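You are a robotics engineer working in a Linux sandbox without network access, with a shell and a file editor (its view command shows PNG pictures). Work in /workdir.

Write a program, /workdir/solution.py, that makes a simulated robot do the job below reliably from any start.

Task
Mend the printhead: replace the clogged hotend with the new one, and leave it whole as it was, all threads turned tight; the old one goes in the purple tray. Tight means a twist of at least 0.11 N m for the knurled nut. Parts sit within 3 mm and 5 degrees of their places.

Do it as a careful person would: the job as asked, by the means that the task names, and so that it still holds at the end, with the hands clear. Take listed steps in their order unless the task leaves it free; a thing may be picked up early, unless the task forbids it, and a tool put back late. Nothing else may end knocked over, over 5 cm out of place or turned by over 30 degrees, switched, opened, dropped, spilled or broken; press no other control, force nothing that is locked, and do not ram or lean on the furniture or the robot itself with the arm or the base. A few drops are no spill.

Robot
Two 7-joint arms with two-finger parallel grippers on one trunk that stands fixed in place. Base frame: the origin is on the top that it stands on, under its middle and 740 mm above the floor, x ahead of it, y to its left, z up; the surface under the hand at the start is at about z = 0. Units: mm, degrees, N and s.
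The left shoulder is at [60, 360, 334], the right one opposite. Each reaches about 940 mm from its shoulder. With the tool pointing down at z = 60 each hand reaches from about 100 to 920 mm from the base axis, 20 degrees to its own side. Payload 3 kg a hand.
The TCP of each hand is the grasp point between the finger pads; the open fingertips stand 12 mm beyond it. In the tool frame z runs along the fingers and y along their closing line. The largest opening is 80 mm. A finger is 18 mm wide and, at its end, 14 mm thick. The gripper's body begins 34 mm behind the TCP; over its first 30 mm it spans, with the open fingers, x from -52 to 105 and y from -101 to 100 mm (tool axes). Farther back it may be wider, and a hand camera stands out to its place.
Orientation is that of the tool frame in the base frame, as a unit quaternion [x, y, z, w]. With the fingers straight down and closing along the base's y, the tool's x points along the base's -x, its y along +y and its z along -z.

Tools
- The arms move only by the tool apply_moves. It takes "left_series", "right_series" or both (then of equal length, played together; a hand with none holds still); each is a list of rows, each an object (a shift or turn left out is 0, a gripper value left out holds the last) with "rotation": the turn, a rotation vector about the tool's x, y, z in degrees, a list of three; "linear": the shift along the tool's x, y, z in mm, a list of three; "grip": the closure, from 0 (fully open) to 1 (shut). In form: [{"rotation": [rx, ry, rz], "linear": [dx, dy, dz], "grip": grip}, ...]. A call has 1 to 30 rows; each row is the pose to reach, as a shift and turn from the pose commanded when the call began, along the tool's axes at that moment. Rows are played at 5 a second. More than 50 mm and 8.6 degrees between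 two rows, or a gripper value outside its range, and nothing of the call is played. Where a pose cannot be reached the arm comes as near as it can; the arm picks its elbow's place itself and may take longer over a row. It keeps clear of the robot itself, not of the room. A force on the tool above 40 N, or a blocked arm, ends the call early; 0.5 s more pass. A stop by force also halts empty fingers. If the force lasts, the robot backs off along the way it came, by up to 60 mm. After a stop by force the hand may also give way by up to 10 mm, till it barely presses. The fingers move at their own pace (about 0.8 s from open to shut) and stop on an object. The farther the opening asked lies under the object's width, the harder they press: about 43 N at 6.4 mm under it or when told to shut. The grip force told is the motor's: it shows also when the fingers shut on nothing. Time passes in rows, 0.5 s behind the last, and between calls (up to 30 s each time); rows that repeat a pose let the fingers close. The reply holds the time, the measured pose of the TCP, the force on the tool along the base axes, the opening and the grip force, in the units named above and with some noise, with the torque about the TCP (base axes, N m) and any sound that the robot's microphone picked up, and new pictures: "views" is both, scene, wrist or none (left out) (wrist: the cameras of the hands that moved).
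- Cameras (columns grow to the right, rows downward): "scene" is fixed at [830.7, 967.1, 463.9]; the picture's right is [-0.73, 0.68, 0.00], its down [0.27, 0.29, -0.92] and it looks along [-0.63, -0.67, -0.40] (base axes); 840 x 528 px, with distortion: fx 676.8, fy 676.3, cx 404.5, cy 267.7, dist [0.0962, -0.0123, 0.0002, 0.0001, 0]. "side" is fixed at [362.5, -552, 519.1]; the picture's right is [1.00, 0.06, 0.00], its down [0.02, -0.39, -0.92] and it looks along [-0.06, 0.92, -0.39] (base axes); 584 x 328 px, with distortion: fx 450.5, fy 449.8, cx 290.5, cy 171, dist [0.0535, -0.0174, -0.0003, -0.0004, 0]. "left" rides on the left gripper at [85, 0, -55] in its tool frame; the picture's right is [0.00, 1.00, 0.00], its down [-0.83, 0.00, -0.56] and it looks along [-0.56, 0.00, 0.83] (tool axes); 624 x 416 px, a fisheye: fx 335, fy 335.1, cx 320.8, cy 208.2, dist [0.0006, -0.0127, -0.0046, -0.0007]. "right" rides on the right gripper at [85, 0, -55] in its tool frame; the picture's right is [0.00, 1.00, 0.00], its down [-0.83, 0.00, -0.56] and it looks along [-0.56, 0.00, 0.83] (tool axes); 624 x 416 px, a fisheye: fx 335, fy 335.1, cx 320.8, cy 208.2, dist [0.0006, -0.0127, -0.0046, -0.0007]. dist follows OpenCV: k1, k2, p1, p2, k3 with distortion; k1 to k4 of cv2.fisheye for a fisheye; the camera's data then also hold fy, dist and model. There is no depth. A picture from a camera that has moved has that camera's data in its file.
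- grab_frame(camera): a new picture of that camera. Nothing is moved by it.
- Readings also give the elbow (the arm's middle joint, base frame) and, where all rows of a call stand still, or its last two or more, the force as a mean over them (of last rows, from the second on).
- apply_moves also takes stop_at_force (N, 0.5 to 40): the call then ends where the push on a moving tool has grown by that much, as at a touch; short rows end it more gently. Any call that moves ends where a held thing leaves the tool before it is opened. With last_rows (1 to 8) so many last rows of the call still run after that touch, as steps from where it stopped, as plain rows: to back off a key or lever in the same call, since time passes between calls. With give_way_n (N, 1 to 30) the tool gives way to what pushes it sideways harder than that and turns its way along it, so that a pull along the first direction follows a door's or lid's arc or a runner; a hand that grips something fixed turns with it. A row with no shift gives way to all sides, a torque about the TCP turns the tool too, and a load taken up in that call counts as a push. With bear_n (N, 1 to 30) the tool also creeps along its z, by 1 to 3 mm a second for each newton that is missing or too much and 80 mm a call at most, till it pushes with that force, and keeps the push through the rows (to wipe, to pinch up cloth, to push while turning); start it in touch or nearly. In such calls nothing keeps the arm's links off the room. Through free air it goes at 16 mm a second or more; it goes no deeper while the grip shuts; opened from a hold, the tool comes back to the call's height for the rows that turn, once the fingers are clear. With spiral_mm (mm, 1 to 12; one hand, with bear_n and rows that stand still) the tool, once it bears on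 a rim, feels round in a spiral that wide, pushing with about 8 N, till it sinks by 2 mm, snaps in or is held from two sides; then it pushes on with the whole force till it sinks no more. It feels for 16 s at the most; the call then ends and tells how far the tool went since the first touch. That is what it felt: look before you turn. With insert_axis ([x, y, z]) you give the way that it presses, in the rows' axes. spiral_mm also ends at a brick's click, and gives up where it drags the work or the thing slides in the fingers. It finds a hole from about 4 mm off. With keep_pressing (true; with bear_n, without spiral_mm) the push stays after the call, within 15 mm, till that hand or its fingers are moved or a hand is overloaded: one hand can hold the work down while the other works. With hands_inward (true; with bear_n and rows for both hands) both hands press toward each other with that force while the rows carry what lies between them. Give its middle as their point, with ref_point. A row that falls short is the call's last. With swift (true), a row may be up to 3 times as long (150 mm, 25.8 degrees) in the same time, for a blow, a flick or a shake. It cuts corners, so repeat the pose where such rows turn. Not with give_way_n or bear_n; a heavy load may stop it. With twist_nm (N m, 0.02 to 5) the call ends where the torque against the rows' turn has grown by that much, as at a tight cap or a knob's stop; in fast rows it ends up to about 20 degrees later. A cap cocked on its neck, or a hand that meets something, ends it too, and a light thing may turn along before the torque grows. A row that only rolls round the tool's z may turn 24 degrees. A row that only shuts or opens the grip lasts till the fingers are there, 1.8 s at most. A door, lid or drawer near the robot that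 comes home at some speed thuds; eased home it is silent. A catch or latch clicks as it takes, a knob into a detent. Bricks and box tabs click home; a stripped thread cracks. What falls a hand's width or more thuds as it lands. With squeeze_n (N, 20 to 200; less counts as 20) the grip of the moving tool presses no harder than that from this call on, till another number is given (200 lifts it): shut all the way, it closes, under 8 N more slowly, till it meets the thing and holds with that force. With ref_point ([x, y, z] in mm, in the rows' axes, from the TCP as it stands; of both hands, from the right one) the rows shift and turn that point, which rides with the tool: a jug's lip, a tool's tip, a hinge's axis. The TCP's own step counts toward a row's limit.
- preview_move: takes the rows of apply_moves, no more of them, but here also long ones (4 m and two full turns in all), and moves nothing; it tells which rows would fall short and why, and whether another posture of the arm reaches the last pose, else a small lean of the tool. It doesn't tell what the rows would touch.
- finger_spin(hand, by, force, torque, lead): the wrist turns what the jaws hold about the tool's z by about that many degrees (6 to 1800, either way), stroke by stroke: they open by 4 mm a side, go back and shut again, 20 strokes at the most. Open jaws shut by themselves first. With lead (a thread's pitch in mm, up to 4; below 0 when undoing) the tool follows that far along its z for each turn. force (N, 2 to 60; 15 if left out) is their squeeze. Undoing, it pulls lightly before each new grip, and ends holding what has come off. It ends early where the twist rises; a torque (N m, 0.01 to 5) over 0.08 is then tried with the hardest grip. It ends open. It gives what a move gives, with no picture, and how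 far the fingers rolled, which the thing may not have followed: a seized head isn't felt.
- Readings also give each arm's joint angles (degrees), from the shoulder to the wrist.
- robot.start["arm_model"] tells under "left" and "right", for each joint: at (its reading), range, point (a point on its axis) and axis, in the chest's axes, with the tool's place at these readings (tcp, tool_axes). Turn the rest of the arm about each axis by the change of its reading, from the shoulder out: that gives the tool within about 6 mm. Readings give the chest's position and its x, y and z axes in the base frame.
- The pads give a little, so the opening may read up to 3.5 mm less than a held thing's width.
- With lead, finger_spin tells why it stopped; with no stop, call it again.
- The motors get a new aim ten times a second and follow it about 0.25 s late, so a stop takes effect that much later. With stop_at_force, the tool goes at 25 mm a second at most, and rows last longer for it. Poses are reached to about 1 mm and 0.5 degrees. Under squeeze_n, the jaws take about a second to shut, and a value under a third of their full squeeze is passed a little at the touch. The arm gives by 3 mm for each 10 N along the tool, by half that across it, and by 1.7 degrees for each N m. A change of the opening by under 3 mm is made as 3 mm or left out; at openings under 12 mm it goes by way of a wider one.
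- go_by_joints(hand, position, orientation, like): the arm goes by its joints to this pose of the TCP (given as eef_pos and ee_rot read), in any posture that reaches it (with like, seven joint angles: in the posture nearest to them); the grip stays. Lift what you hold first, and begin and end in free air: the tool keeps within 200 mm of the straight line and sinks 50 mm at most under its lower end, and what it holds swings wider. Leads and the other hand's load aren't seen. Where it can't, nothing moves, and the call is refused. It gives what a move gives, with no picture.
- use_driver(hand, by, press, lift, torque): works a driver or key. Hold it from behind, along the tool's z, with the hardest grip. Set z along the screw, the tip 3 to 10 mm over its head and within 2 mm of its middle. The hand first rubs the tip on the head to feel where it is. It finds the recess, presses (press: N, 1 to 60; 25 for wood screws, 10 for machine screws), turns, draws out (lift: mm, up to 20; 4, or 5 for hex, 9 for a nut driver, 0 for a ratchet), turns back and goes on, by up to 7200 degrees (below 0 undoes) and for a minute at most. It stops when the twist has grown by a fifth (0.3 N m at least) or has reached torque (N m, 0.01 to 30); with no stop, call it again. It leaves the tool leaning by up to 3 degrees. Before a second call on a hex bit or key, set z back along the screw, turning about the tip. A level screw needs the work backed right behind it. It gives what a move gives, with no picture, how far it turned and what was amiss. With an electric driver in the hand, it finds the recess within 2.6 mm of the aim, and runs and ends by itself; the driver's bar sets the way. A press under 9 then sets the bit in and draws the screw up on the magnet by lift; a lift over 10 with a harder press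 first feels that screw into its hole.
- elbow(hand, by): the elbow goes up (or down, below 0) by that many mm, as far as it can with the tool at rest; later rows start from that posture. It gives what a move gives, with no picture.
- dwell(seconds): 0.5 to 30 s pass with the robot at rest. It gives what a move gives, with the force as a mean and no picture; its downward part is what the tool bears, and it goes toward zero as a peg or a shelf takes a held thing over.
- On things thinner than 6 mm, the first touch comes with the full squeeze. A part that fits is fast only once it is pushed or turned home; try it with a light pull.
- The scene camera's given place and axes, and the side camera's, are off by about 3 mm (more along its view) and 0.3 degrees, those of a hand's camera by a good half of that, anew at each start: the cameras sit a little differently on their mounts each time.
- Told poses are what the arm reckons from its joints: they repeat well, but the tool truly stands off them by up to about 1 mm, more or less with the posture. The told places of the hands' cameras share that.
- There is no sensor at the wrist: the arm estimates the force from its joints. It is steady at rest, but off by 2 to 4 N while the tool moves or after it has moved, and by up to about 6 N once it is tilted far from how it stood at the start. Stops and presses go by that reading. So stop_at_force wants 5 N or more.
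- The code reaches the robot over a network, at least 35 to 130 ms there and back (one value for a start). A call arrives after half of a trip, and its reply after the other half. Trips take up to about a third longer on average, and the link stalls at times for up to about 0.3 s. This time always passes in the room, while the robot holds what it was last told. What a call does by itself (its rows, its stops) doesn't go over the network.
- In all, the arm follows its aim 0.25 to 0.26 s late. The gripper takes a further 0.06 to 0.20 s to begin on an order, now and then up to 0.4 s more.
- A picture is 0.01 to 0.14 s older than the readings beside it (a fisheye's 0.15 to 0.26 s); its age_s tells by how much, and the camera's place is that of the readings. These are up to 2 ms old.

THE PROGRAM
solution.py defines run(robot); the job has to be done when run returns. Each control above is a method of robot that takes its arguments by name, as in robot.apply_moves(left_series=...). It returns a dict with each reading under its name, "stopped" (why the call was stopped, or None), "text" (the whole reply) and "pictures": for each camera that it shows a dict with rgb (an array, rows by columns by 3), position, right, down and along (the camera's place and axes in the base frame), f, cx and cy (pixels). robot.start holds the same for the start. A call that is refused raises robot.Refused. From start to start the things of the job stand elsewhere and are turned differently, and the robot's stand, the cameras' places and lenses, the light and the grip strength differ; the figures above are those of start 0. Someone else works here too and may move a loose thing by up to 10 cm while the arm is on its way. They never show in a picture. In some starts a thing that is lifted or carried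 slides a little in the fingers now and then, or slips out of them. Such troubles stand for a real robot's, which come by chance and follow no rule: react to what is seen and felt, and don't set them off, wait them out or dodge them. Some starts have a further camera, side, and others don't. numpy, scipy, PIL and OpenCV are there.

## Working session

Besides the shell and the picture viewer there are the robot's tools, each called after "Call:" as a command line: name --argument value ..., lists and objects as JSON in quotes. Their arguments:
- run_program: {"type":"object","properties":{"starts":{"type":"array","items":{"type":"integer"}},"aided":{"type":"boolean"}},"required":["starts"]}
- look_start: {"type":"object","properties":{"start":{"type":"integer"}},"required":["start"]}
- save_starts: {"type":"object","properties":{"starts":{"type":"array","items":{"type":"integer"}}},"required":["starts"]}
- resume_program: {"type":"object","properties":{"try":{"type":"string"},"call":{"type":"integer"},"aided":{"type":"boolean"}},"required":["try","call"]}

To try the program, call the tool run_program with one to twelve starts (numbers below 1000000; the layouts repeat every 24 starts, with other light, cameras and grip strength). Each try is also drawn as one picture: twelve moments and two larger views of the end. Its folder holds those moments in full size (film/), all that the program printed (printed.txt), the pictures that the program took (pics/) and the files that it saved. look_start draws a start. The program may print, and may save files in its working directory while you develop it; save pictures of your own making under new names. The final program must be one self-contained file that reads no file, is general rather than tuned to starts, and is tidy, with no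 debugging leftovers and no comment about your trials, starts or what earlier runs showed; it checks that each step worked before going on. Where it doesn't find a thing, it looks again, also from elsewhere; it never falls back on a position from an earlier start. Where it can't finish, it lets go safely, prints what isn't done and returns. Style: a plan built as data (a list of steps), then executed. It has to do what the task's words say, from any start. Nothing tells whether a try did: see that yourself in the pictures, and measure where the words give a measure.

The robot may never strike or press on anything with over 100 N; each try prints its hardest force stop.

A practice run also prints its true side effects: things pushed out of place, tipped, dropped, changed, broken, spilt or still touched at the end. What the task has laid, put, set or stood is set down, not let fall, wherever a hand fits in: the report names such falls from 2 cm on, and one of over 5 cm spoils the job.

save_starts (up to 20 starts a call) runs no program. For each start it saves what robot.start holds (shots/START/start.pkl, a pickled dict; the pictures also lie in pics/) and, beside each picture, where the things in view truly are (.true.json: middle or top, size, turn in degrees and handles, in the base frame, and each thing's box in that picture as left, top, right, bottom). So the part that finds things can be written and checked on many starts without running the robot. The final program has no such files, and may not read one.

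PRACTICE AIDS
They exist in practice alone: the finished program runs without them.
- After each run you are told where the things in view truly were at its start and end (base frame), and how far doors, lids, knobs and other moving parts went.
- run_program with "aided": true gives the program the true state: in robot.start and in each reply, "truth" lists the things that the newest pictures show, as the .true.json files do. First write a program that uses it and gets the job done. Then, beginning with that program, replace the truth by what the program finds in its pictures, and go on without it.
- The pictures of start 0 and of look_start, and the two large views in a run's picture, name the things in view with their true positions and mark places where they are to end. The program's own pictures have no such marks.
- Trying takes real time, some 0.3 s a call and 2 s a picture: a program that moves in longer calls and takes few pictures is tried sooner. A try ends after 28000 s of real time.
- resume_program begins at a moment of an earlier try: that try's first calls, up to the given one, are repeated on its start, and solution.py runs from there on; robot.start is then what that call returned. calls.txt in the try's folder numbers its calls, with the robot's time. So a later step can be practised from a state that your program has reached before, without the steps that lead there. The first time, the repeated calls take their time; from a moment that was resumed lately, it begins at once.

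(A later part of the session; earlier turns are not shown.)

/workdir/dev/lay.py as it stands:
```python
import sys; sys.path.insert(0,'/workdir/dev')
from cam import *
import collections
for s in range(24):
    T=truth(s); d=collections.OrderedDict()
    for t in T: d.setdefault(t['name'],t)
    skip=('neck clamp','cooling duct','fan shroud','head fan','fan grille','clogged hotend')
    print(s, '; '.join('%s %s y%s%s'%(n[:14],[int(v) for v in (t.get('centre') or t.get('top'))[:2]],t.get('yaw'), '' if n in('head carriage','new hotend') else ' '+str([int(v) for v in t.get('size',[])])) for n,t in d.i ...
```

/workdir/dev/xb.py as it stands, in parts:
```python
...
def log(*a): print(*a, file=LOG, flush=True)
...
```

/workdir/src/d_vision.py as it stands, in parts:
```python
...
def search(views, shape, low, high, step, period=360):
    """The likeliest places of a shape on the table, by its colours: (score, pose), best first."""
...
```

View /tmp/m.png

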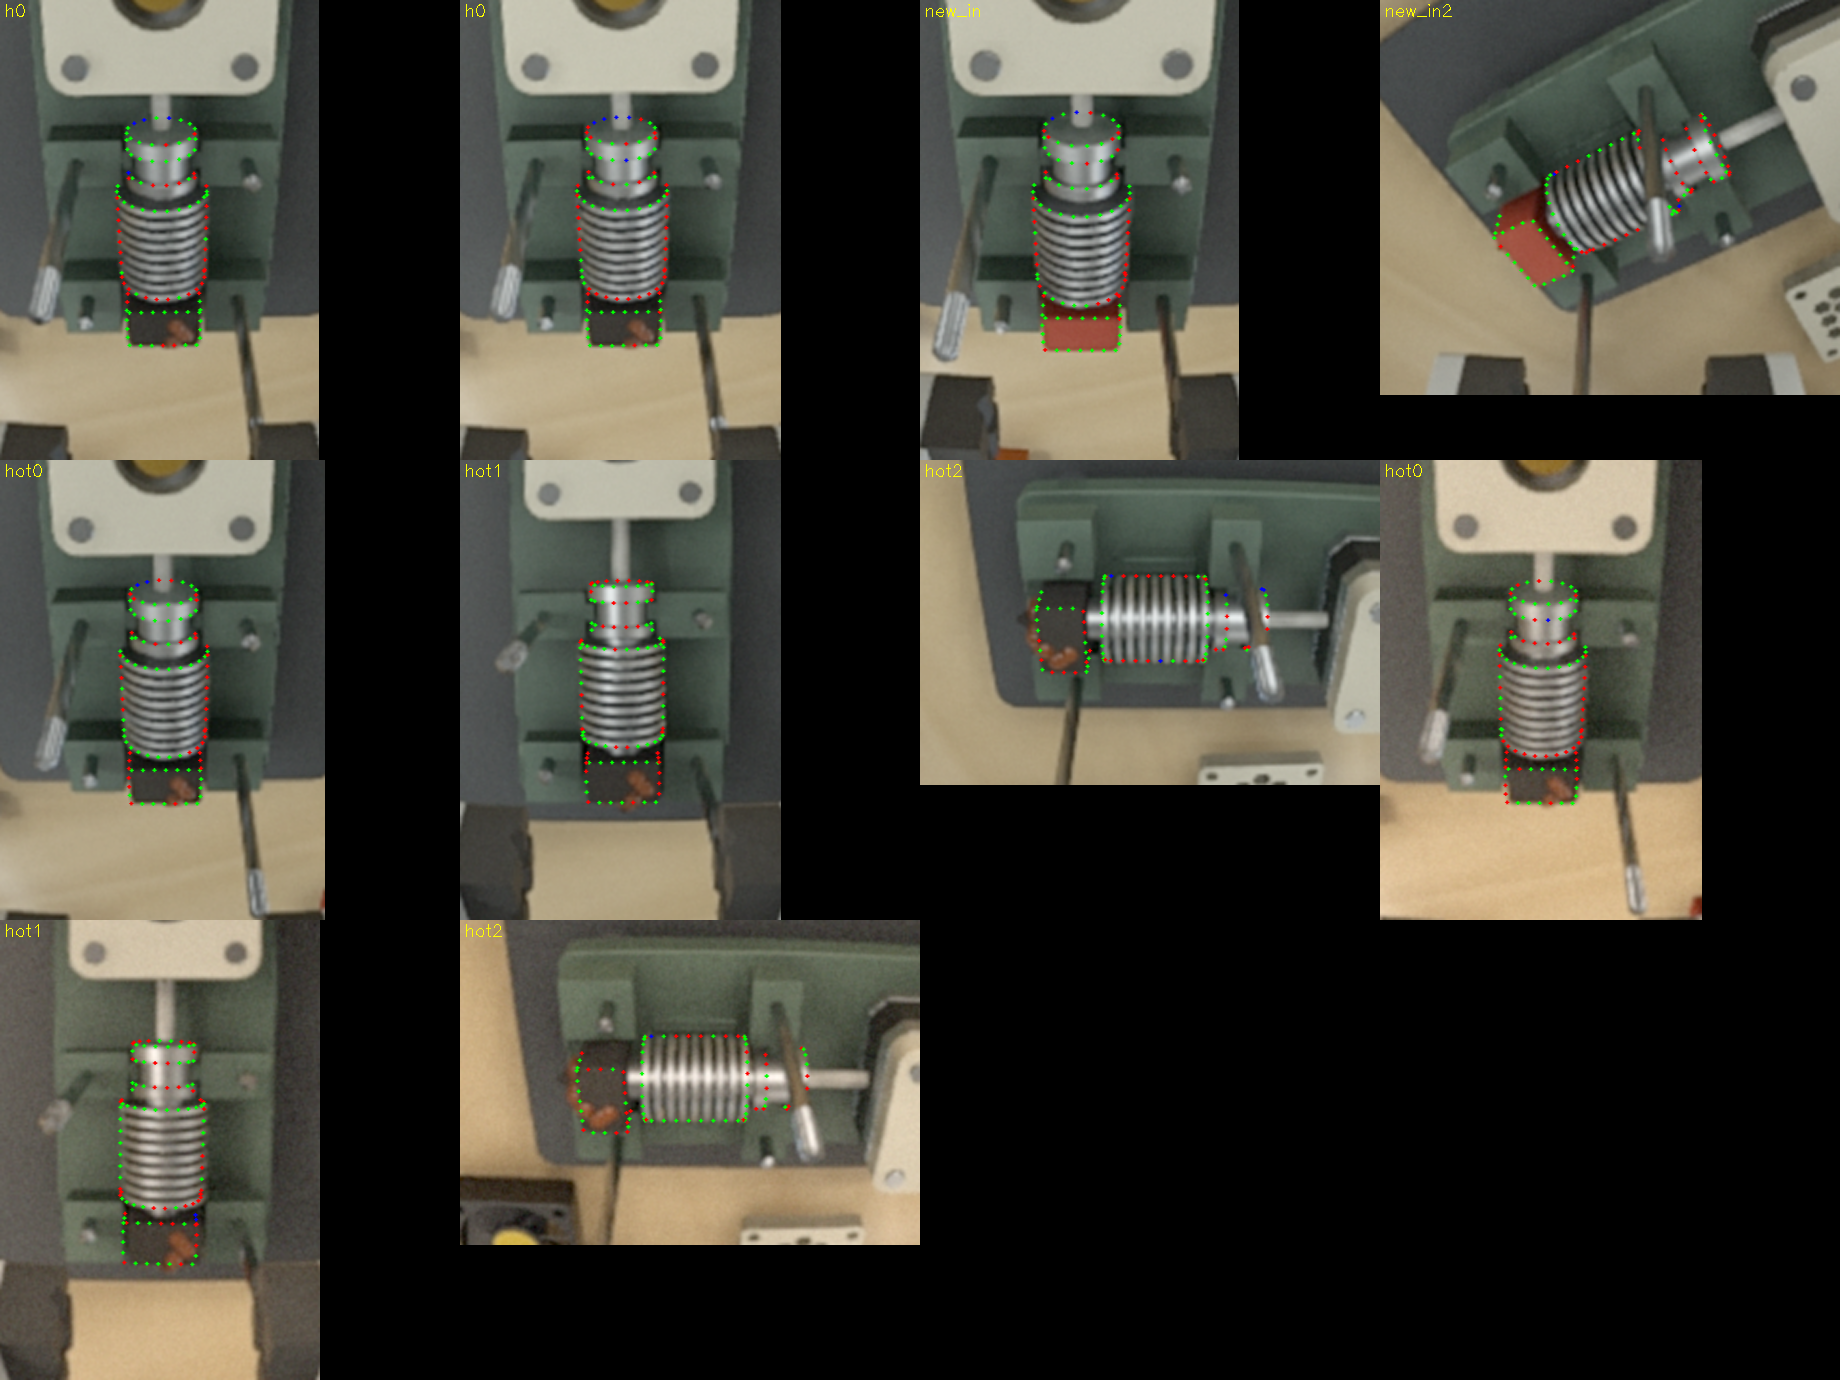

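```bash
cd /workdir && grep -n "finger_spin" -r dev/e*.py | cut -c1-260; for r in 007_start4 007_start28 008_start1 008_start25 008_start49 008_start73; do echo "== $r"; grep -i "spin\|twist\|torque" runs/$r/log.txt | cut -c1-420 | head -6; done; tail -12 runs/013_start4/log.txt | cut -c1-260; python3 dev/lay.py | cut -c1-170
```

```text
dev/e2.py:17:        rep = a.take(robot.finger_spin(hand='right', by=-720, lead=-1.0, force=15)); a.sync()
dev/e5.py:24:            a.take(robot.finger_spin(hand='right', by=200 if tq < 0.2 else 90, lead=0.7, force=15, torque=tq), 'spin %.2f' % tq); T()
== 007_start4
== 007_start28
  19.9   99s spin 0.15  [ 580.4 -334.   105.4] F [ 1.  -0.2  1.2] M [0.09, -0.04, 0.15] w 27.4 0.1 q [11, 18, -8, 133, 5, 29, 71] fingers rolled: 200.0 strokes: 2
  46.4  207s spin 0.15  [ 580.4 -334.2  105.2] F [-1.3 -1.  -0.7] M [0.2, -0.23, 0.07] w 28.1 0.2 q [5, 18, -2, 133, 1, 28, -26] fingers rolled: 131.0 strokes: 3 stopped: the twist at the wrist rose to the torque asked for
  55.3   84s spin 0.22  [ 580.4 -334.8  105.2] F [ 0.2 -0.1  2. ] M [0.06, -0.09, -0.06] w 28.1 0.1 q [17, 18, -13, 133, 9, 29, 59] fingers rolled: 90.0 strokes: 2
  70.0  119s spin 0.30  [ 580.1 -334.3  105.2] F [0.9 0.1 0.4] M [0.01, 0.0, 0.18] w 28.1 0.1 q [22, 19, -18, 133, 12, 29, 86] fingers rolled: 90.0 strokes: 2
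== 008_start1
== 008_start25
== 008_start49
== 008_start73
 384.9  14s turn     [ 581.7 -333.8  107.6] err [ 0.78 -0.35  2.78  0.08 -0.08  0.49] F [-2.1 -1.2 -0.9] Mz -0.02 w 17.1 18.7 j7 88
    [('head c', [551.0, -372.0, 51.0], 117.0, 0), ('knurle', [546.0, -175.0, 6.0], -16.0, 0), ('knurle', [581.0, -334.0, 102.0], 11.0, 0)]
 386.6   6s go       [ 581.7 -333.8  107.7] err [ 0.   -0.    2.9  -0.    0.   -0.16] F [-1.2 -2.5 -1. ] Mz -0.04 w 17.1 19.1 j7 88 stopped in row 4 (right hand): the force on the tool changed by as muc
   pull [('head c', [551.0, -372.0, 51.0], 117.0, 0), ('knurle', [546.0, -175.0, 6.0], -16.0, 0), ('knurle', [581.0, -334.0, 102.0], 11.0, 0)]
 387.5   3s go       [ 581.7 -333.8  107.7] err [-0.    0.   -0.1  -0.08  0.08 -0.32] F [-1.7 -0.1 -0.9] Mz -0.03 w 17.1 19.2 j7 88
 390.4   5s back     [ 582.3 -334.8  108. ] err [ 1.17  0.03 -0.4   0.39 -0.08 -0.17] F [-1.1 -1.2 -1. ] Mz 0.0 w 25.1 0.1 j7 -112
 393.4  12s turn     [ 581.9 -334.2  107.6] err [-0.39  0.22 -0.42  0.09  0.24  0.25] F [-1.7  1.2 -1.9] Mz -0.13 w 17.1 18.2 j7 89
    [('head c', [551.0, -372.0, 51.0], 117.0, 0), ('knurle', [546.0, -175.0, 6.0], -16.0, 0), ('knurle', [581.0, -334.0, 101.0], 159.0, 0)]
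 394.9   7s go       [ 581.9 -334.2  107.6] err [-0.38  0.22  2.58  0.25  0.07  0.25] F [-0.9 -0.5 -1.8] Mz -0.05 w 17.1 18.4 j7 89 stopped in row 4 (right hand): the force on the tool changed by as muc
   pull [('head c', [551.0, -372.0, 51.0], 117.0, 0), ('knurle', [546.0, -175.0, 6.0], -16.0, 0), ('knurle', [581.0, -334.0, 101.0], 159.0, 0)]
 395.8   4s go       [ 581.9 -334.2  107.6] err [-0.39  0.22 -0.42  0.    0.16 -0.32] F [-4.4  0.7 -1.3] Mz 0.03 w 17.1 18.6 j7 88
 399.0   6s back     [ 582.6 -334.   107.8] err [ 0.65 -0.65 -0.62 -0.01  0.14 -0.53] F [-0.1 -1.6  0. ] Mz -0.01 w 25.0 0.0 j7 -111
0 head carriage [350, 514] y-69.0; new hotend [226, 354] y117.0; purple tray [81, 166] y-138.0 [134, 104]; leaflet [522, 178] y-151.0 [420, 193, 265]; sun gear [293, -18]
1 head carriage [565, -240] y113.0; new hotend [436, -85] y-92.0; purple tray [336, 39] y-146.0 [134, 104]; leaflet [365, -383] y131.0 [420, 193, 265]
2 head carriage [242, 286] y-143.0; new hotend [48, 181] y-16.0; purple tray [190, 25] y-93.0 [134, 104]; leaflet [509, 417] y-101.0 [420, 193, 265]; sun gear [470, 45] y
3 head carriage [311, 512] y-107.0; new hotend [341, 315] y131.0; purple tray [81, 166] y-138.0 [134, 104]; leaflet [533, 275] y-142.0 [420, 193, 265]; sun gear [293, -18
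4 head carriage [551, -374] y118.0; new hotend [669, -227] y-63.0; purple tray [378, -81] y132.0 [134, 104]; leaflet [360, -526] y142.0 [420, 193, 265]; sun gear [195, -2
5 head carriage [468, -165] y-162.0; new hotend [379, 40] y178.0; purple tray [237, -11] y132.0 [134, 104]; leaflet [368, -399] y138.0 [420, 193, 265]
6 head carriage [290, 275] y-139.0; new hotend [225, 431] y-44.0; purple tray [81, 166] y-138.0 [134, 104]; leaflet [533, 142] y-143.0 [420, 193, 265]
7 head carriage [377, 428] y-149.0; new hotend [181, 377] y46.0; purple tray [81, 166] y-138.0 [134, 104]; leaflet [528, 164] y-142.0 [420, 193, 265]; sun gear [293, -18]
8 head carriage [634, -348] y119.0; new hotend [574, -146] y-131.0; purple tray [482, -23] y130.0 [134, 104]; leaflet [385, -492] y117.0 [420, 193, 265]; sun gear [195, -
9 head carriage [520, -214] y113.0; new hotend [403, 97] y89.0; purple tray [339, -54] y135.0 [134, 104]; leaflet [350, -363] y137.0 [420, 193, 265]
10 head carriage [689, -338] y-168.0; new hotend [534, -244] y-148.0; purple tray [463, -50] y37.0 [134, 104]; leaflet [347, -542] y144.0 [420, 193, 265]; sun gear [195, 
11 head carriage [326, 530] y-140.0; new hotend [240, 290] y-102.0; purple tray [81, 166] y-138.0 [134, 104]; leaflet [567, 211] y-151.0 [420, 193, 265]; sun gear [293, -
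12 head carriage [327, 393] y-106.0; new hotend [177, 436] y-57.0; purple tray [81, 166] y-138.0 [134, 104]; leaflet [541, 217] y-143.0 [420, 193, 265]; sun gear [293, -1
13 head carriage [436, -94] y-159.0; new hotend [339, 124] y-65.0; purple tray [202, 25] y132.0 [134, 104]; leaflet [356, -400] y129.0 [420, 193, 265]
14 head carriage [469, -296] y143.0; new hotend [325, 60] y-21.0; purple tray [237, -11] y132.0 [134, 104]; leaflet [343, -509] y143.0 [420, 193, 265]
15 head carriage [583, -335] y163.0; new hotend [633, -115] y-50.0; purple tray [482, -32] y33.0 [134, 104]; leaflet [384, -553] y129.0 [420, 193, 265]; sun gear [195, -2
16 head carriage [279, 223] y-90.0; new hotend [83, 186] y56.0; purple tray [190, -75] y-93.0 [134, 104]; leaflet [521, 209] y-77.0 [420, 193, 265]; sun gear [470, -55] y
17 head carriage [262, 189] y-64.0; new hotend [86, 205] y101.0; purple tray [190, -75] y-93.0 [134, 104]; leaflet [514, 303] y-83.0 [420, 193, 265]; sun gear [470, -55] 
18 head carriage [337, 385] y-171.0; new hotend [230, 545] y158.0; purple tray [180, 255] y152.0 [134, 104]; leaflet [793, -121] y45.0 [420, 193, 265]; blue mailer le [93
19 head carriage [321, 479] y-99.0; new hotend [166, 289] y-72.0; purple tray [81, 166] y-138.0 [134, 104]; leaflet [504, 187] y-117.0 [420, 193, 265]; sun gear [293, -18
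20 head carriage [178, -92] y163.0; new hotend [263, 321] y56.0; purple tray [147, 180] y115.0 [134, 104]
21 head carriage [520, -200] y147.0; new hotend [396, -90] y-68.0; purple tray [237, -11] y132.0 [134, 104]; leaflet [384, -419] y140.0 [420, 193, 265]
22 head carriage [705, -311] y144.0; new hotend [502, -215] y-164.0; purple tray [532, -83] y-57.0 [134, 104]; leaflet [366, -541] y145.0 [420, 193, 265]; sun gear [195, 
23 head carriage [621, -269] y94.0; new hotend [409, -258] y-35.0; purple tray [378, -81] y132.0 [134, 104]; leaflet [404, -536] y129.0 [420, 193, 265]; sun gear [195, -2
```

```bash
cd /workdir && cat dev/e5.py | cut -c1-240; cut -c1-200 runs/007_start28/log.txt | tail -22; echo; cut -c1-170 runs/007_start4/log.txt | grep -v "^  " | tail -8; grep -n "def stroke" -A14 dev/*.py | cut -c1-220 | head -40
```

```text
def run(robot):
    var = START // 24 % 4
    a = Arm(robot, 'right')
    O, H, yaw = head(robot.start)
    W = lambda x, y, z: O + H @ np.array([x, y, z], float)
    def T(): log('        ', [(t[2], t[3]) + tuple(t[1]) for t in tr(a.rep, 'head carriage', 'knurled nut')][::2])
    def roll(deg, step=24, hold=0, grip=None, dz=0, **kw):
        n = int(np.ceil(abs(deg) / step))
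        rows = [{'rotation': [0, 0, deg * (i + 1) / n], 'linear': [0, 0, (0.7 * deg / 360 + dz) * (i + 1) / n]} for i in range(n)]
        rows += [dict(rows[-1])] * hold
        if grip: rows = [{'grip': 1 - grip / 80}] + rows
        a.rows(rows, 'roll %d' % deg, **kw); T()
    a.go(W(20, -20, 130), down(yaw - 90), via=[([381, -557, 360], a.R), (W(20, -20, 340), down(yaw - 90))], grip=1 - 26 / 80)
    a.go(W(20, -20, 105.5), step=15); T()
    if var == 0:
        a.width(15)
        for k in range(6): roll(-3, hold=2)
        roll(-30)
        roll(20)
        for k in range(22): roll(4, hold=2)
    if var == 1:
        roll(-100, grip=15); a.width(26)
        for tq in (0.15, 0.15, 0.22, 0.3):
            a.take(robot.finger_spin(hand='right', by=200 if tq < 0.2 else 90, lead=0.7, force=15, torque=tq), 'spin %.2f' % tq); T()
    if var == 2:
        roll(-100, grip=15)
        roll(150, step=6, twist_nm=0.08)
        roll(40, step=2, twist_nm=0.08)
        a.width(26); T(); roll(-100)
        a.width(15)
        roll(60, step=2, twist_nm=0.15)
        a.width(26); T()
        a.width(15); roll(-60, step=2, twist_nm=0.05); roll(-30, step=2)
    if var == 3:
        roll(-100, grip=15)
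        roll(80)
        a.width(12)
        for k in range(8): roll(10, step=5, bear_n=12); 
        a.width(26); T()
    print('done', a.rep['clock'])
   0.0    0s start      [ 452.7 -496.3  274.9] F [-0.2 -0.1 -0.1] M [-0.02, -0.01, 0.01] w 79.9 0.2 q [-21, -19, 2, 148, 1, 51, -20]
   4.2   10s go         [ 580.7 -335.8  130.3] F [-0.2  0.   0.3] M [0.13, -0.18, 0.05] w 25.7 0.1 q [-7, 15, 10, 133, -5, 32, -22]
        err [ 0.12 -0.05  0.3 ] [ 0.36 -0.03  0.34]
   5.2    3s go         [ 580.  -336.1  105.1] F [ 0.4 -0.6  1.3] M [0.13, -0.07, -0.06] w 25.7 0.0 q [-7, 18, 9, 133, -6, 29, -21]
        err [-0.58 -0.35 -0.4 ] [-0.11 -0.03  0.  ]
         [(118.0, 0, 551.0, -374.0, 51.0), (118.0, 0, 581.0, -336.0, 98.0)]
   7.7   32s roll -100  [ 581.2 -336.2  105.3] F [ 5.4 -1.6  1.4] M [0.15, -0.11, -0.06] w 17.2 17.7 q [-25, 20, 26, 133, -18, 30, -113]
         [(118.0, 0, 551.0, -374.0, 51.0), (-158.0, 0, 581.0, -336.0, 98.0)]
   9.7   14s grip 26    [ 581.2 -336.2  105.3] F [-0.3 -0.1  1.3] M [0.13, -0.12, -0.04] w 26.1 0.0 q [-25, 20, 26, 133, -18, 30, -113]
  19.9   99s spin 0.15  [ 580.4 -334.   105.4] F [ 1.  -0.2  1.2] M [0.09, -0.04, 0.15] w 27.4 0.1 q [11, 18, -8, 133, 5, 29, 71] fingers rolled: 200.0 strokes: 2
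         [(118.0, 0, 551.0, -374.0, 51.0), (106.0, 0, 581.0, -336.0, 98.0)]
  46.4  207s spin 0.15  [ 580.4 -334.2  105.2] F [-1.3 -1.  -0.7] M [0.2, -0.23, 0.07] w 28.1 0.2 q [5, 18, -2, 133, 1, 28, -26] fingers rolled: 131.0 strokes: 3 stopped: the twist at the wrist rose t
         [(119.0, 0, 551.0, -373.0, 51.0), (106.0, 0, 580.0, -334.0, 98.0)]
  55.3   84s spin 0.22  [ 580.4 -334.8  105.2] F [ 0.2 -0.1  2. ] M [0.06, -0.09, -0.06] w 28.1 0.1 q [17, 18, -13, 133, 9, 29, 59] fingers rolled: 90.0 strokes: 2
         [(119.0, 0, 551.0, -373.0, 51.0), (105.0, 0, 580.0, -334.0, 98.0)]
  70.0  119s spin 0.30  [ 580.1 -334.3  105.2] F [0.9 0.1 0.4] M [0.01, 0.0, 0.18] w 28.1 0.1 q [22, 19, -18, 133, 12, 29, 86] fingers rolled: 90.0 strokes: 2
         [(119.0, 0, 551.0, -373.0, 51.0), (105.0, 0, 580.0, -334.0, 98.0)]
```

```bash
cd /workdir && cat runs/007_start4/printed.txt | tail -3 | cut -c1-200; cat dev/e6.py | cut -c1-200 | tail -28; for r in 007_start52 008_start1 008_start25; do echo == $r; python3 - <<E
import re
L=open('runs/$r/log.txt').read().split('\n')
o=[]
for a,b in zip(L,L[1:]):
    m=re.match(r'\s*[\d.]+\s+(\d+)s (roll -?\d+|grip \d+)',a)
    if m:
        y=re.findall(r'\((-?[\d.]+), \d',b); w=re.search(r'w (\S+) (\S+)',a); M=re.search(r'M \[.*?, .*?, (.*?)\]',a)
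        o.append('%s(%ss) nut=%s f=%s M=%s%s'%(m[2],m[1],y[-1] if y else '',w[2],M[1],' STOP' if 'stopped' in a else ''))
print('; '.join(o)[:1800])
E
done
```

```text
done 41.6
            log('REFUSED', e)
    def roll(t):
        n = int(np.ceil(abs(t) / 24)); p = a.p.copy()
        a.rows([{'rotation': [0, 0, t * (i + 1) / n]} for i in range(n)], 'roll %d' % t); log('        moved', (a.p - p).round(2), 'tilt', a.R[:2, 2].round(3))
    def posture(p, R, flipped):
        Q, E, W = ik('left', p, R)
        if flipped: c = np.abs(np.abs(Q[:, 4]) - 150) + 0.3 * np.abs(Q[:, 2]) + 1000 * (Q[:, 1] < 0) + 0.1 * np.abs(Q[:, 6] + 45)
        else: c = np.abs(Q[:, 4]) + np.abs(Q[:, 2])
        return Q[np.argmin(c)]
    R0 = down(az); joints(P(400, 250), R0, posture(P(400, 250), R0, 0))
    a.go(P(r, 130), R0, what='naive'); a.go(P(r, 105), what='naive'); roll(-100); roll(200); roll(-100); a.go(P(r, 60), R0); a.go(P(r, 130), R0)
    joints(P(380, 200), R0, posture(P(380, 200), R0, 0))
    R1 = down(az + 100 * (1 if var % 2 else -1))
    q = posture(P(r, 125), R1, 1); joints(P(r, 125), R1, q, 'flip')
    a.go(P(r, 105), R1)
    sg = 1 if a.q[6] < -45 else -1
    roll(-sg * 100); roll(sg * 100); roll(a.q[6] - 90); roll(260); roll(-260)
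    a.rows([{'rotation': [0, 0, 24 * i]} for i in list(range(1, 11)) + list(range(9, -1, -1))], 'stroke')
    a.rows([{'rotation': [0, 0, 24 * i]} for i in list(range(1, 11)) + list(range(9, -1, -1))], 'stroke')
    joints(P(r, 125), R1, q, 'flip')
    a.go(P(r, 60), R1, step=10); a.go(P(r, 130), R1, step=10); a.go(P(r - 25, 125, 25), R1); a.go(P(r + 20, 115, -25), R1); a.go(P(r, 125), R1)
    joints(P(420, 70, 100), R1, posture(P(420, 70, 100), R1, 0), 'normal')
    joints(P(r, 125), R1, q, 'flip')
    a.go(P(r + 60, 40, 150), R1); a.go(P(r + 60, 13, 150), R1); a.go(P(r, 125), R1)
    rr = [125, 140, 165, 190][var]
    q = posture(P(rr, 80), R0 @ rz(180), 1); joints(P(rr, 80), R0 @ rz(180), q, 'near'); a.go(P(rr, 12)); a.go(P(rr, 80))
    q = posture(P(rr, 80), R0, 1); joints(P(rr, 80), R0, q, 'near'); a.go(P(rr, 12)); a.go(P(rr, 80))
    print('done', a.rep['clock'])
== 007_start52
roll -100(22s) nut=-143.0 f=17.3 M=-0.1; roll 150(13s) nut=-147.0 f=17.3 M=0.0 STOP; roll 40(65s) nut=174.0 f=17.5 M=0.07 STOP; grip 26(10s) nut=174.0 f=0.1 M=0.07; roll -100(4s) nut=174.0 f=0.1 M=-0.03; grip 15(10s) nut= f=17.1 M=-0.05; roll 60(73s) nut=129.0 f=17.5 M=-0.03 STOP; grip 26(10s) nut=129.0 f=0.1 M=-0.01; grip 15(13s) nut= f=17.8 M=0.04; roll -60(13s) nut=129.0 f=17.9 M=-0.02 STOP; roll -30(52s) nut=158.0 f=18.0 M=-0.06
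== 008_start1
roll -100(3s) nut= f=0.1 M=-0.1; roll 200(6s) nut= f=0.1 M=-0.11; roll -100(4s) nut= f=0.1 M=-0.19; roll 100(4s) nut= f=0.1 M=-0.05; roll -100(4s) nut= f=0.0 M=-0.29; roll -72(2s) nut= f=0.0 M=-0.12; roll 260(7s) nut= f=0.0 M=-0.01; roll -260(7s) nut= f=0.1 M=-0.22
== 008_start25
roll -100(3s) nut= f=0.1 M=-0.05; roll 200(6s) nut= f=0.0 M=0.08; roll -100(4s) nut= f=0.1 M=-0.05; roll 100(4s) nut= f=0.0 M=0.05; roll -100(3s) nut= f=0.0 M=0.08; roll -140(3s) nut= f=0.0 M=-0.04; roll 260(6s) nut= f=0.0 M=-0.01; roll -260(7s) nut= f=0.1 M=0.06
```

```bash
cd /workdir && for r in 007_start4 007_start76; do echo == $r; python3 - <<E
import re
L=open('runs/$r/log.txt').read().split('\n')
o=[]
for a,b in zip(L,L[1:]):
    m=re.match(r'\s*[\d.]+\s+(\d+)s (roll -?\d+|grip \d+)',a)
    if m:
        y=re.findall(r'\((-?[\d.]+), \d',b); w=re.search(r'w (\S+) (\S+)',a); M=re.search(r'M \[.*?, .*?, (.*?)\]',a)
        o.append('%s(%ss) nut=%s M=%s%s'%(m[2][5:],m[1],y[-1] if y else '',M[1],' STOP' if 'stopped' in a else ''))
print('; '.join(o)[:1500])
E
done; grep -n "nut" dev/e4.py | cut -c1-250 | head; grep -v "^   " runs/006_start4/log.txt | sed -n 6,30p | cut -c1-150
```

```text
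== 007_start4
15(8s) nut= M=0.01; -3(17s) nut=118.0 M=0.2; -3(15s) nut=118.0 M=-0.06; -3(14s) nut=118.0 M=0.11; -3(14s) nut=118.0 M=-0.09; -3(17s) nut=118.0 M=0.01; -3(16s) nut=120.0 M=-0.09; -30(15s) nut=151.0 M=-0.1; 20(10s) nut=131.0 M=-0.01; 4(13s) nut=128.0 M=-0.12; 4(16s) nut=124.0 M=0.15; 4(13s) nut=120.0 M=0.03; 4(12s) nut=117.0 M=0.11; 4(15s) nut=113.0 M=0.04; 4(16s) nut=110.0 M=0.08; 4(17s) nut=107.0 M=0.16; 4(17s) nut=107.0 M=0.11; 4(16s) nut=107.0 M=-0.03; 4(15s) nut=107.0 M=0.12; 4(15s) nut=107.0 M=-0.04; 4(15s) nut=107.0 M=-0.17; 4(17s) nut=107.0 M=-0.09; 4(16s) nut=107.0 M=-0.03; 4(12s) nut=106.0 M=0.02; 4(11s) nut=106.0 M=-0.03; 4(13s) nut=106.0 M=0.08; 4(14s) nut=106.0 M=-0.07; 4(15s) nut=106.0 M=-0.02; 4(13s) nut=106.0 M=0.05; 4(16s) nut=106.0 M=-0.09; 4(14s) nut=106.0 M=-0.05
== 007_start76
-100(24s) nut=-157.0 M=0.19; 80(22s) nut=123.0 M=0.0; 12(18s) nut= M=-0.06; 10(14s) nut=117.0 M=-0.04; 10(29s) nut=107.0 M=0.13; 10(58s) nut=97.0 M=-0.01; 10(60s) nut=90.0 M=0.05; 10(71s) nut=86.0 M=0.23; 10(57s) nut=84.0 M=0.08; 10(55s) nut=84.0 M=0.15; 10(60s) nut=83.0 M=0.11; 26(66s) nut=83.0 M=-0.13
1:PARTS = ('head carriage', 'knurled nut', 'fan grille', 'head fan', 'fan shroud', 'neck clamp', 'cooling duct', 'clogged hotend', 'new hotend')
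15:        x, y = next(spots); R = down(yaw - 90) if name[:3] != 'nut' else a.R
25:        a.go(W(nx, ny, 105.5), step=15); a.snap('nut%d_open' % k)
39:            log(tr(a.rep, 'knurled nut', 'head carriage'))
40:        a.snap('nut%d_undone' % k)
41:        a.go(a.p + [0, 0, 15], step=5, stop_at_force=6); log(tr(a.rep, 'knurled nut', 'head carriage')); a.snap('nut%d_lifted' % k)
43:        park('nut%d' % k, 13.5)
  27.2   48s stroke     [ 580.9 -335.3  106.3] F [ 0.1 -0.4  0.5] M [0.16, -0.17, -0.05] w 25.3 0.1 q [11, 18, -7, 133, 5, 29, 84]
[('head carriage', [551.0, -374.0, 51.0], 118.0, 0), ('knurled nut', [564.0, -389.0, 98.0], 118.0, 0), ('knurled nut', [580.0, -335.0, 99.0], -34.0, 0
  33.5   51s stroke     [ 580.4 -335.5  106.6] F [ 0.5  0.3 -0.8] M [0.19, -0.06, -0.11] w 25.0 0.1 q [11, 18, -7, 134, 5, 28, 84]
[('head carriage', [551.0, -374.0, 51.0], 118.0, 0), ('knurled nut', [564.0, -389.0, 98.0], 118.0, 0), ('knurled nut', [580.0, -335.0, 100.0], -110.0,
  39.6   34s stroke     [ 580.6 -335.6  107.7] F [-0.8 -1.2 -1.2] M [0.27, -0.16, -0.05] w 25.2 0.1 q [10, 18, -7, 134, 5, 29, 84]
[('head carriage', [551.0, -373.0, 51.0], 118.0, 0), ('knurled nut', [564.0, -389.0, 98.0], 118.0, 0), ('knurled nut', [580.0, -335.0, 100.0], 177.0, 
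  46.1   40s stroke     [ 580.2 -335.7  108.2] F [ 0.1 -0.8  0.1] M [0.19, -0.03, 0.11] w 25.0 0.1 q [10, 18, -7, 134, 5, 28, 84]
[('head carriage', [551.0, -373.0, 51.0], 118.0, 0), ('knurled nut', [564.0, -389.0, 98.0], 118.0, 0), ('knurled nut', [580.0, -335.0, 101.0], 98.0, 0
  52.4   34s stroke     [ 580.7 -335.8  108.4] F [ 0.1 -0.9  0.1] M [0.23, -0.02, 0.02] w 25.3 0.1 q [10, 18, -7, 134, 5, 29, 84]
[('head carriage', [551.0, -373.0, 51.0], 118.0, 0), ('knurled nut', [564.0, -389.0, 98.0], 118.0, 0), ('knurled nut', [580.0, -335.0, 101.0], 20.0, 0
  58.7   37s stroke     [ 580.6 -335.5  109.1] F [-0.6 -1.3 -0.4] M [0.16, 0.01, -0.05] w 25.0 0.1 q [10, 18, -7, 133, 4, 29, 85]
[('head carriage', [551.0, -373.0, 51.0], 118.0, 0), ('knurled nut', [564.0, -389.0, 98.0], 118.0, 0), ('knurled nut', [580.0, -335.0, 102.0], -55.0, 
  65.1   39s stroke     [ 580.4 -335.4  109. ] F [-0.1 -0.8  0.3] M [0.32, -0.03, -0.09] w 25.4 0.0 q [11, 18, -8, 134, 5, 29, 84]
[('head carriage', [551.0, -373.0, 51.0], 118.0, 0), ('knurled nut', [564.0, -389.0, 98.0], 118.0, 0), ('knurled nut', [580.0, -335.0, 102.0], -134.0,
  68.7   40s stroke     [ 580.2 -335.1  109.5] F [-1.6  0.2 -0.4] M [0.43, -0.08, -0.16] w 17.1 19.7 q [-42, 24, 42, 132, -30, 33, -180]
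[('head carriage', [551.0, -373.0, 51.0], 118.0, 0), ('knurled nut', [564.0, -389.0, 98.0], 118.0, 0), ('knurled nut', [580.0, -335.0, 103.0], 155.0, 
  70.0   13s go         [ 580.5 -335.3  124.5] F [-0.3 -1.1 -1.8] M [0.18, 0.06, -0.2] w 17.1 18.8 q [-43, 22, 44, 132, -27, 34, -181]
[('head carriage', [551.0, -373.0, 51.0], 118.0, 0), ('knurled nut', [564.0, -389.0, 98.0], 118.0, 0), ('knurled nut', [580.0, -335.0, 118.0], 154.0, 
  75.1   22s go         [ 580.1 -335.7  134.6] F [-0.2 -2.  -0.8] M [0.21, -0.06, -0.14] w 17.1 19.2 q [-14, 15, 16, 133, -7, 33, -21]
  77.1   10s go         [ 500.6 -199.2   38.4] F [-0.2 -0.9 -1. ] M [0.1, -0.09, 0.2] w 17.1 19.7 q [1, 24, 15, 141, -21, 17, 7]
[('head carriage', [551.0, -373.0, 51.0], 118.0, 0), ('new hotend', [669.0, -227.0, 11.0], -63.0, 0), ('neck clamp', [554.0, -372.0, 52.0], 118.0, 0),
  78.2    7s go         [ 499.8 -200.1   14.1] F [-0.1 -2.1  0.3] M [0.31, -0.02, 0.04] w 17.1 19.2 q [4, 28, 12, 140, -23, 14, 9]
  79.4    4s grip 31    [ 499.8 -200.2   14.1] F [-0.1 -2.2  0.8] M [0.3, -0.05, 0.0] w 31.0 0.1 q [4, 28, 12, 140, -23, 14, 9]
  80.5    2s go         [ 500.  -200.6   70.3] F [ 0.8 -1.6 -1.7] M [0.15, -0.01, 0.1] w 31.0 0.0 q [-2, 19, 19, 143, -17, 20, 4]
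[('head carriage', [551.0, -373.0, 51.0], 118.0, 0), ('new hotend', [669.0, -227.0, 11.0], -63.0, 0), ('neck clamp', [554.0, -372.0, 52.0], 118.0, 0),
```

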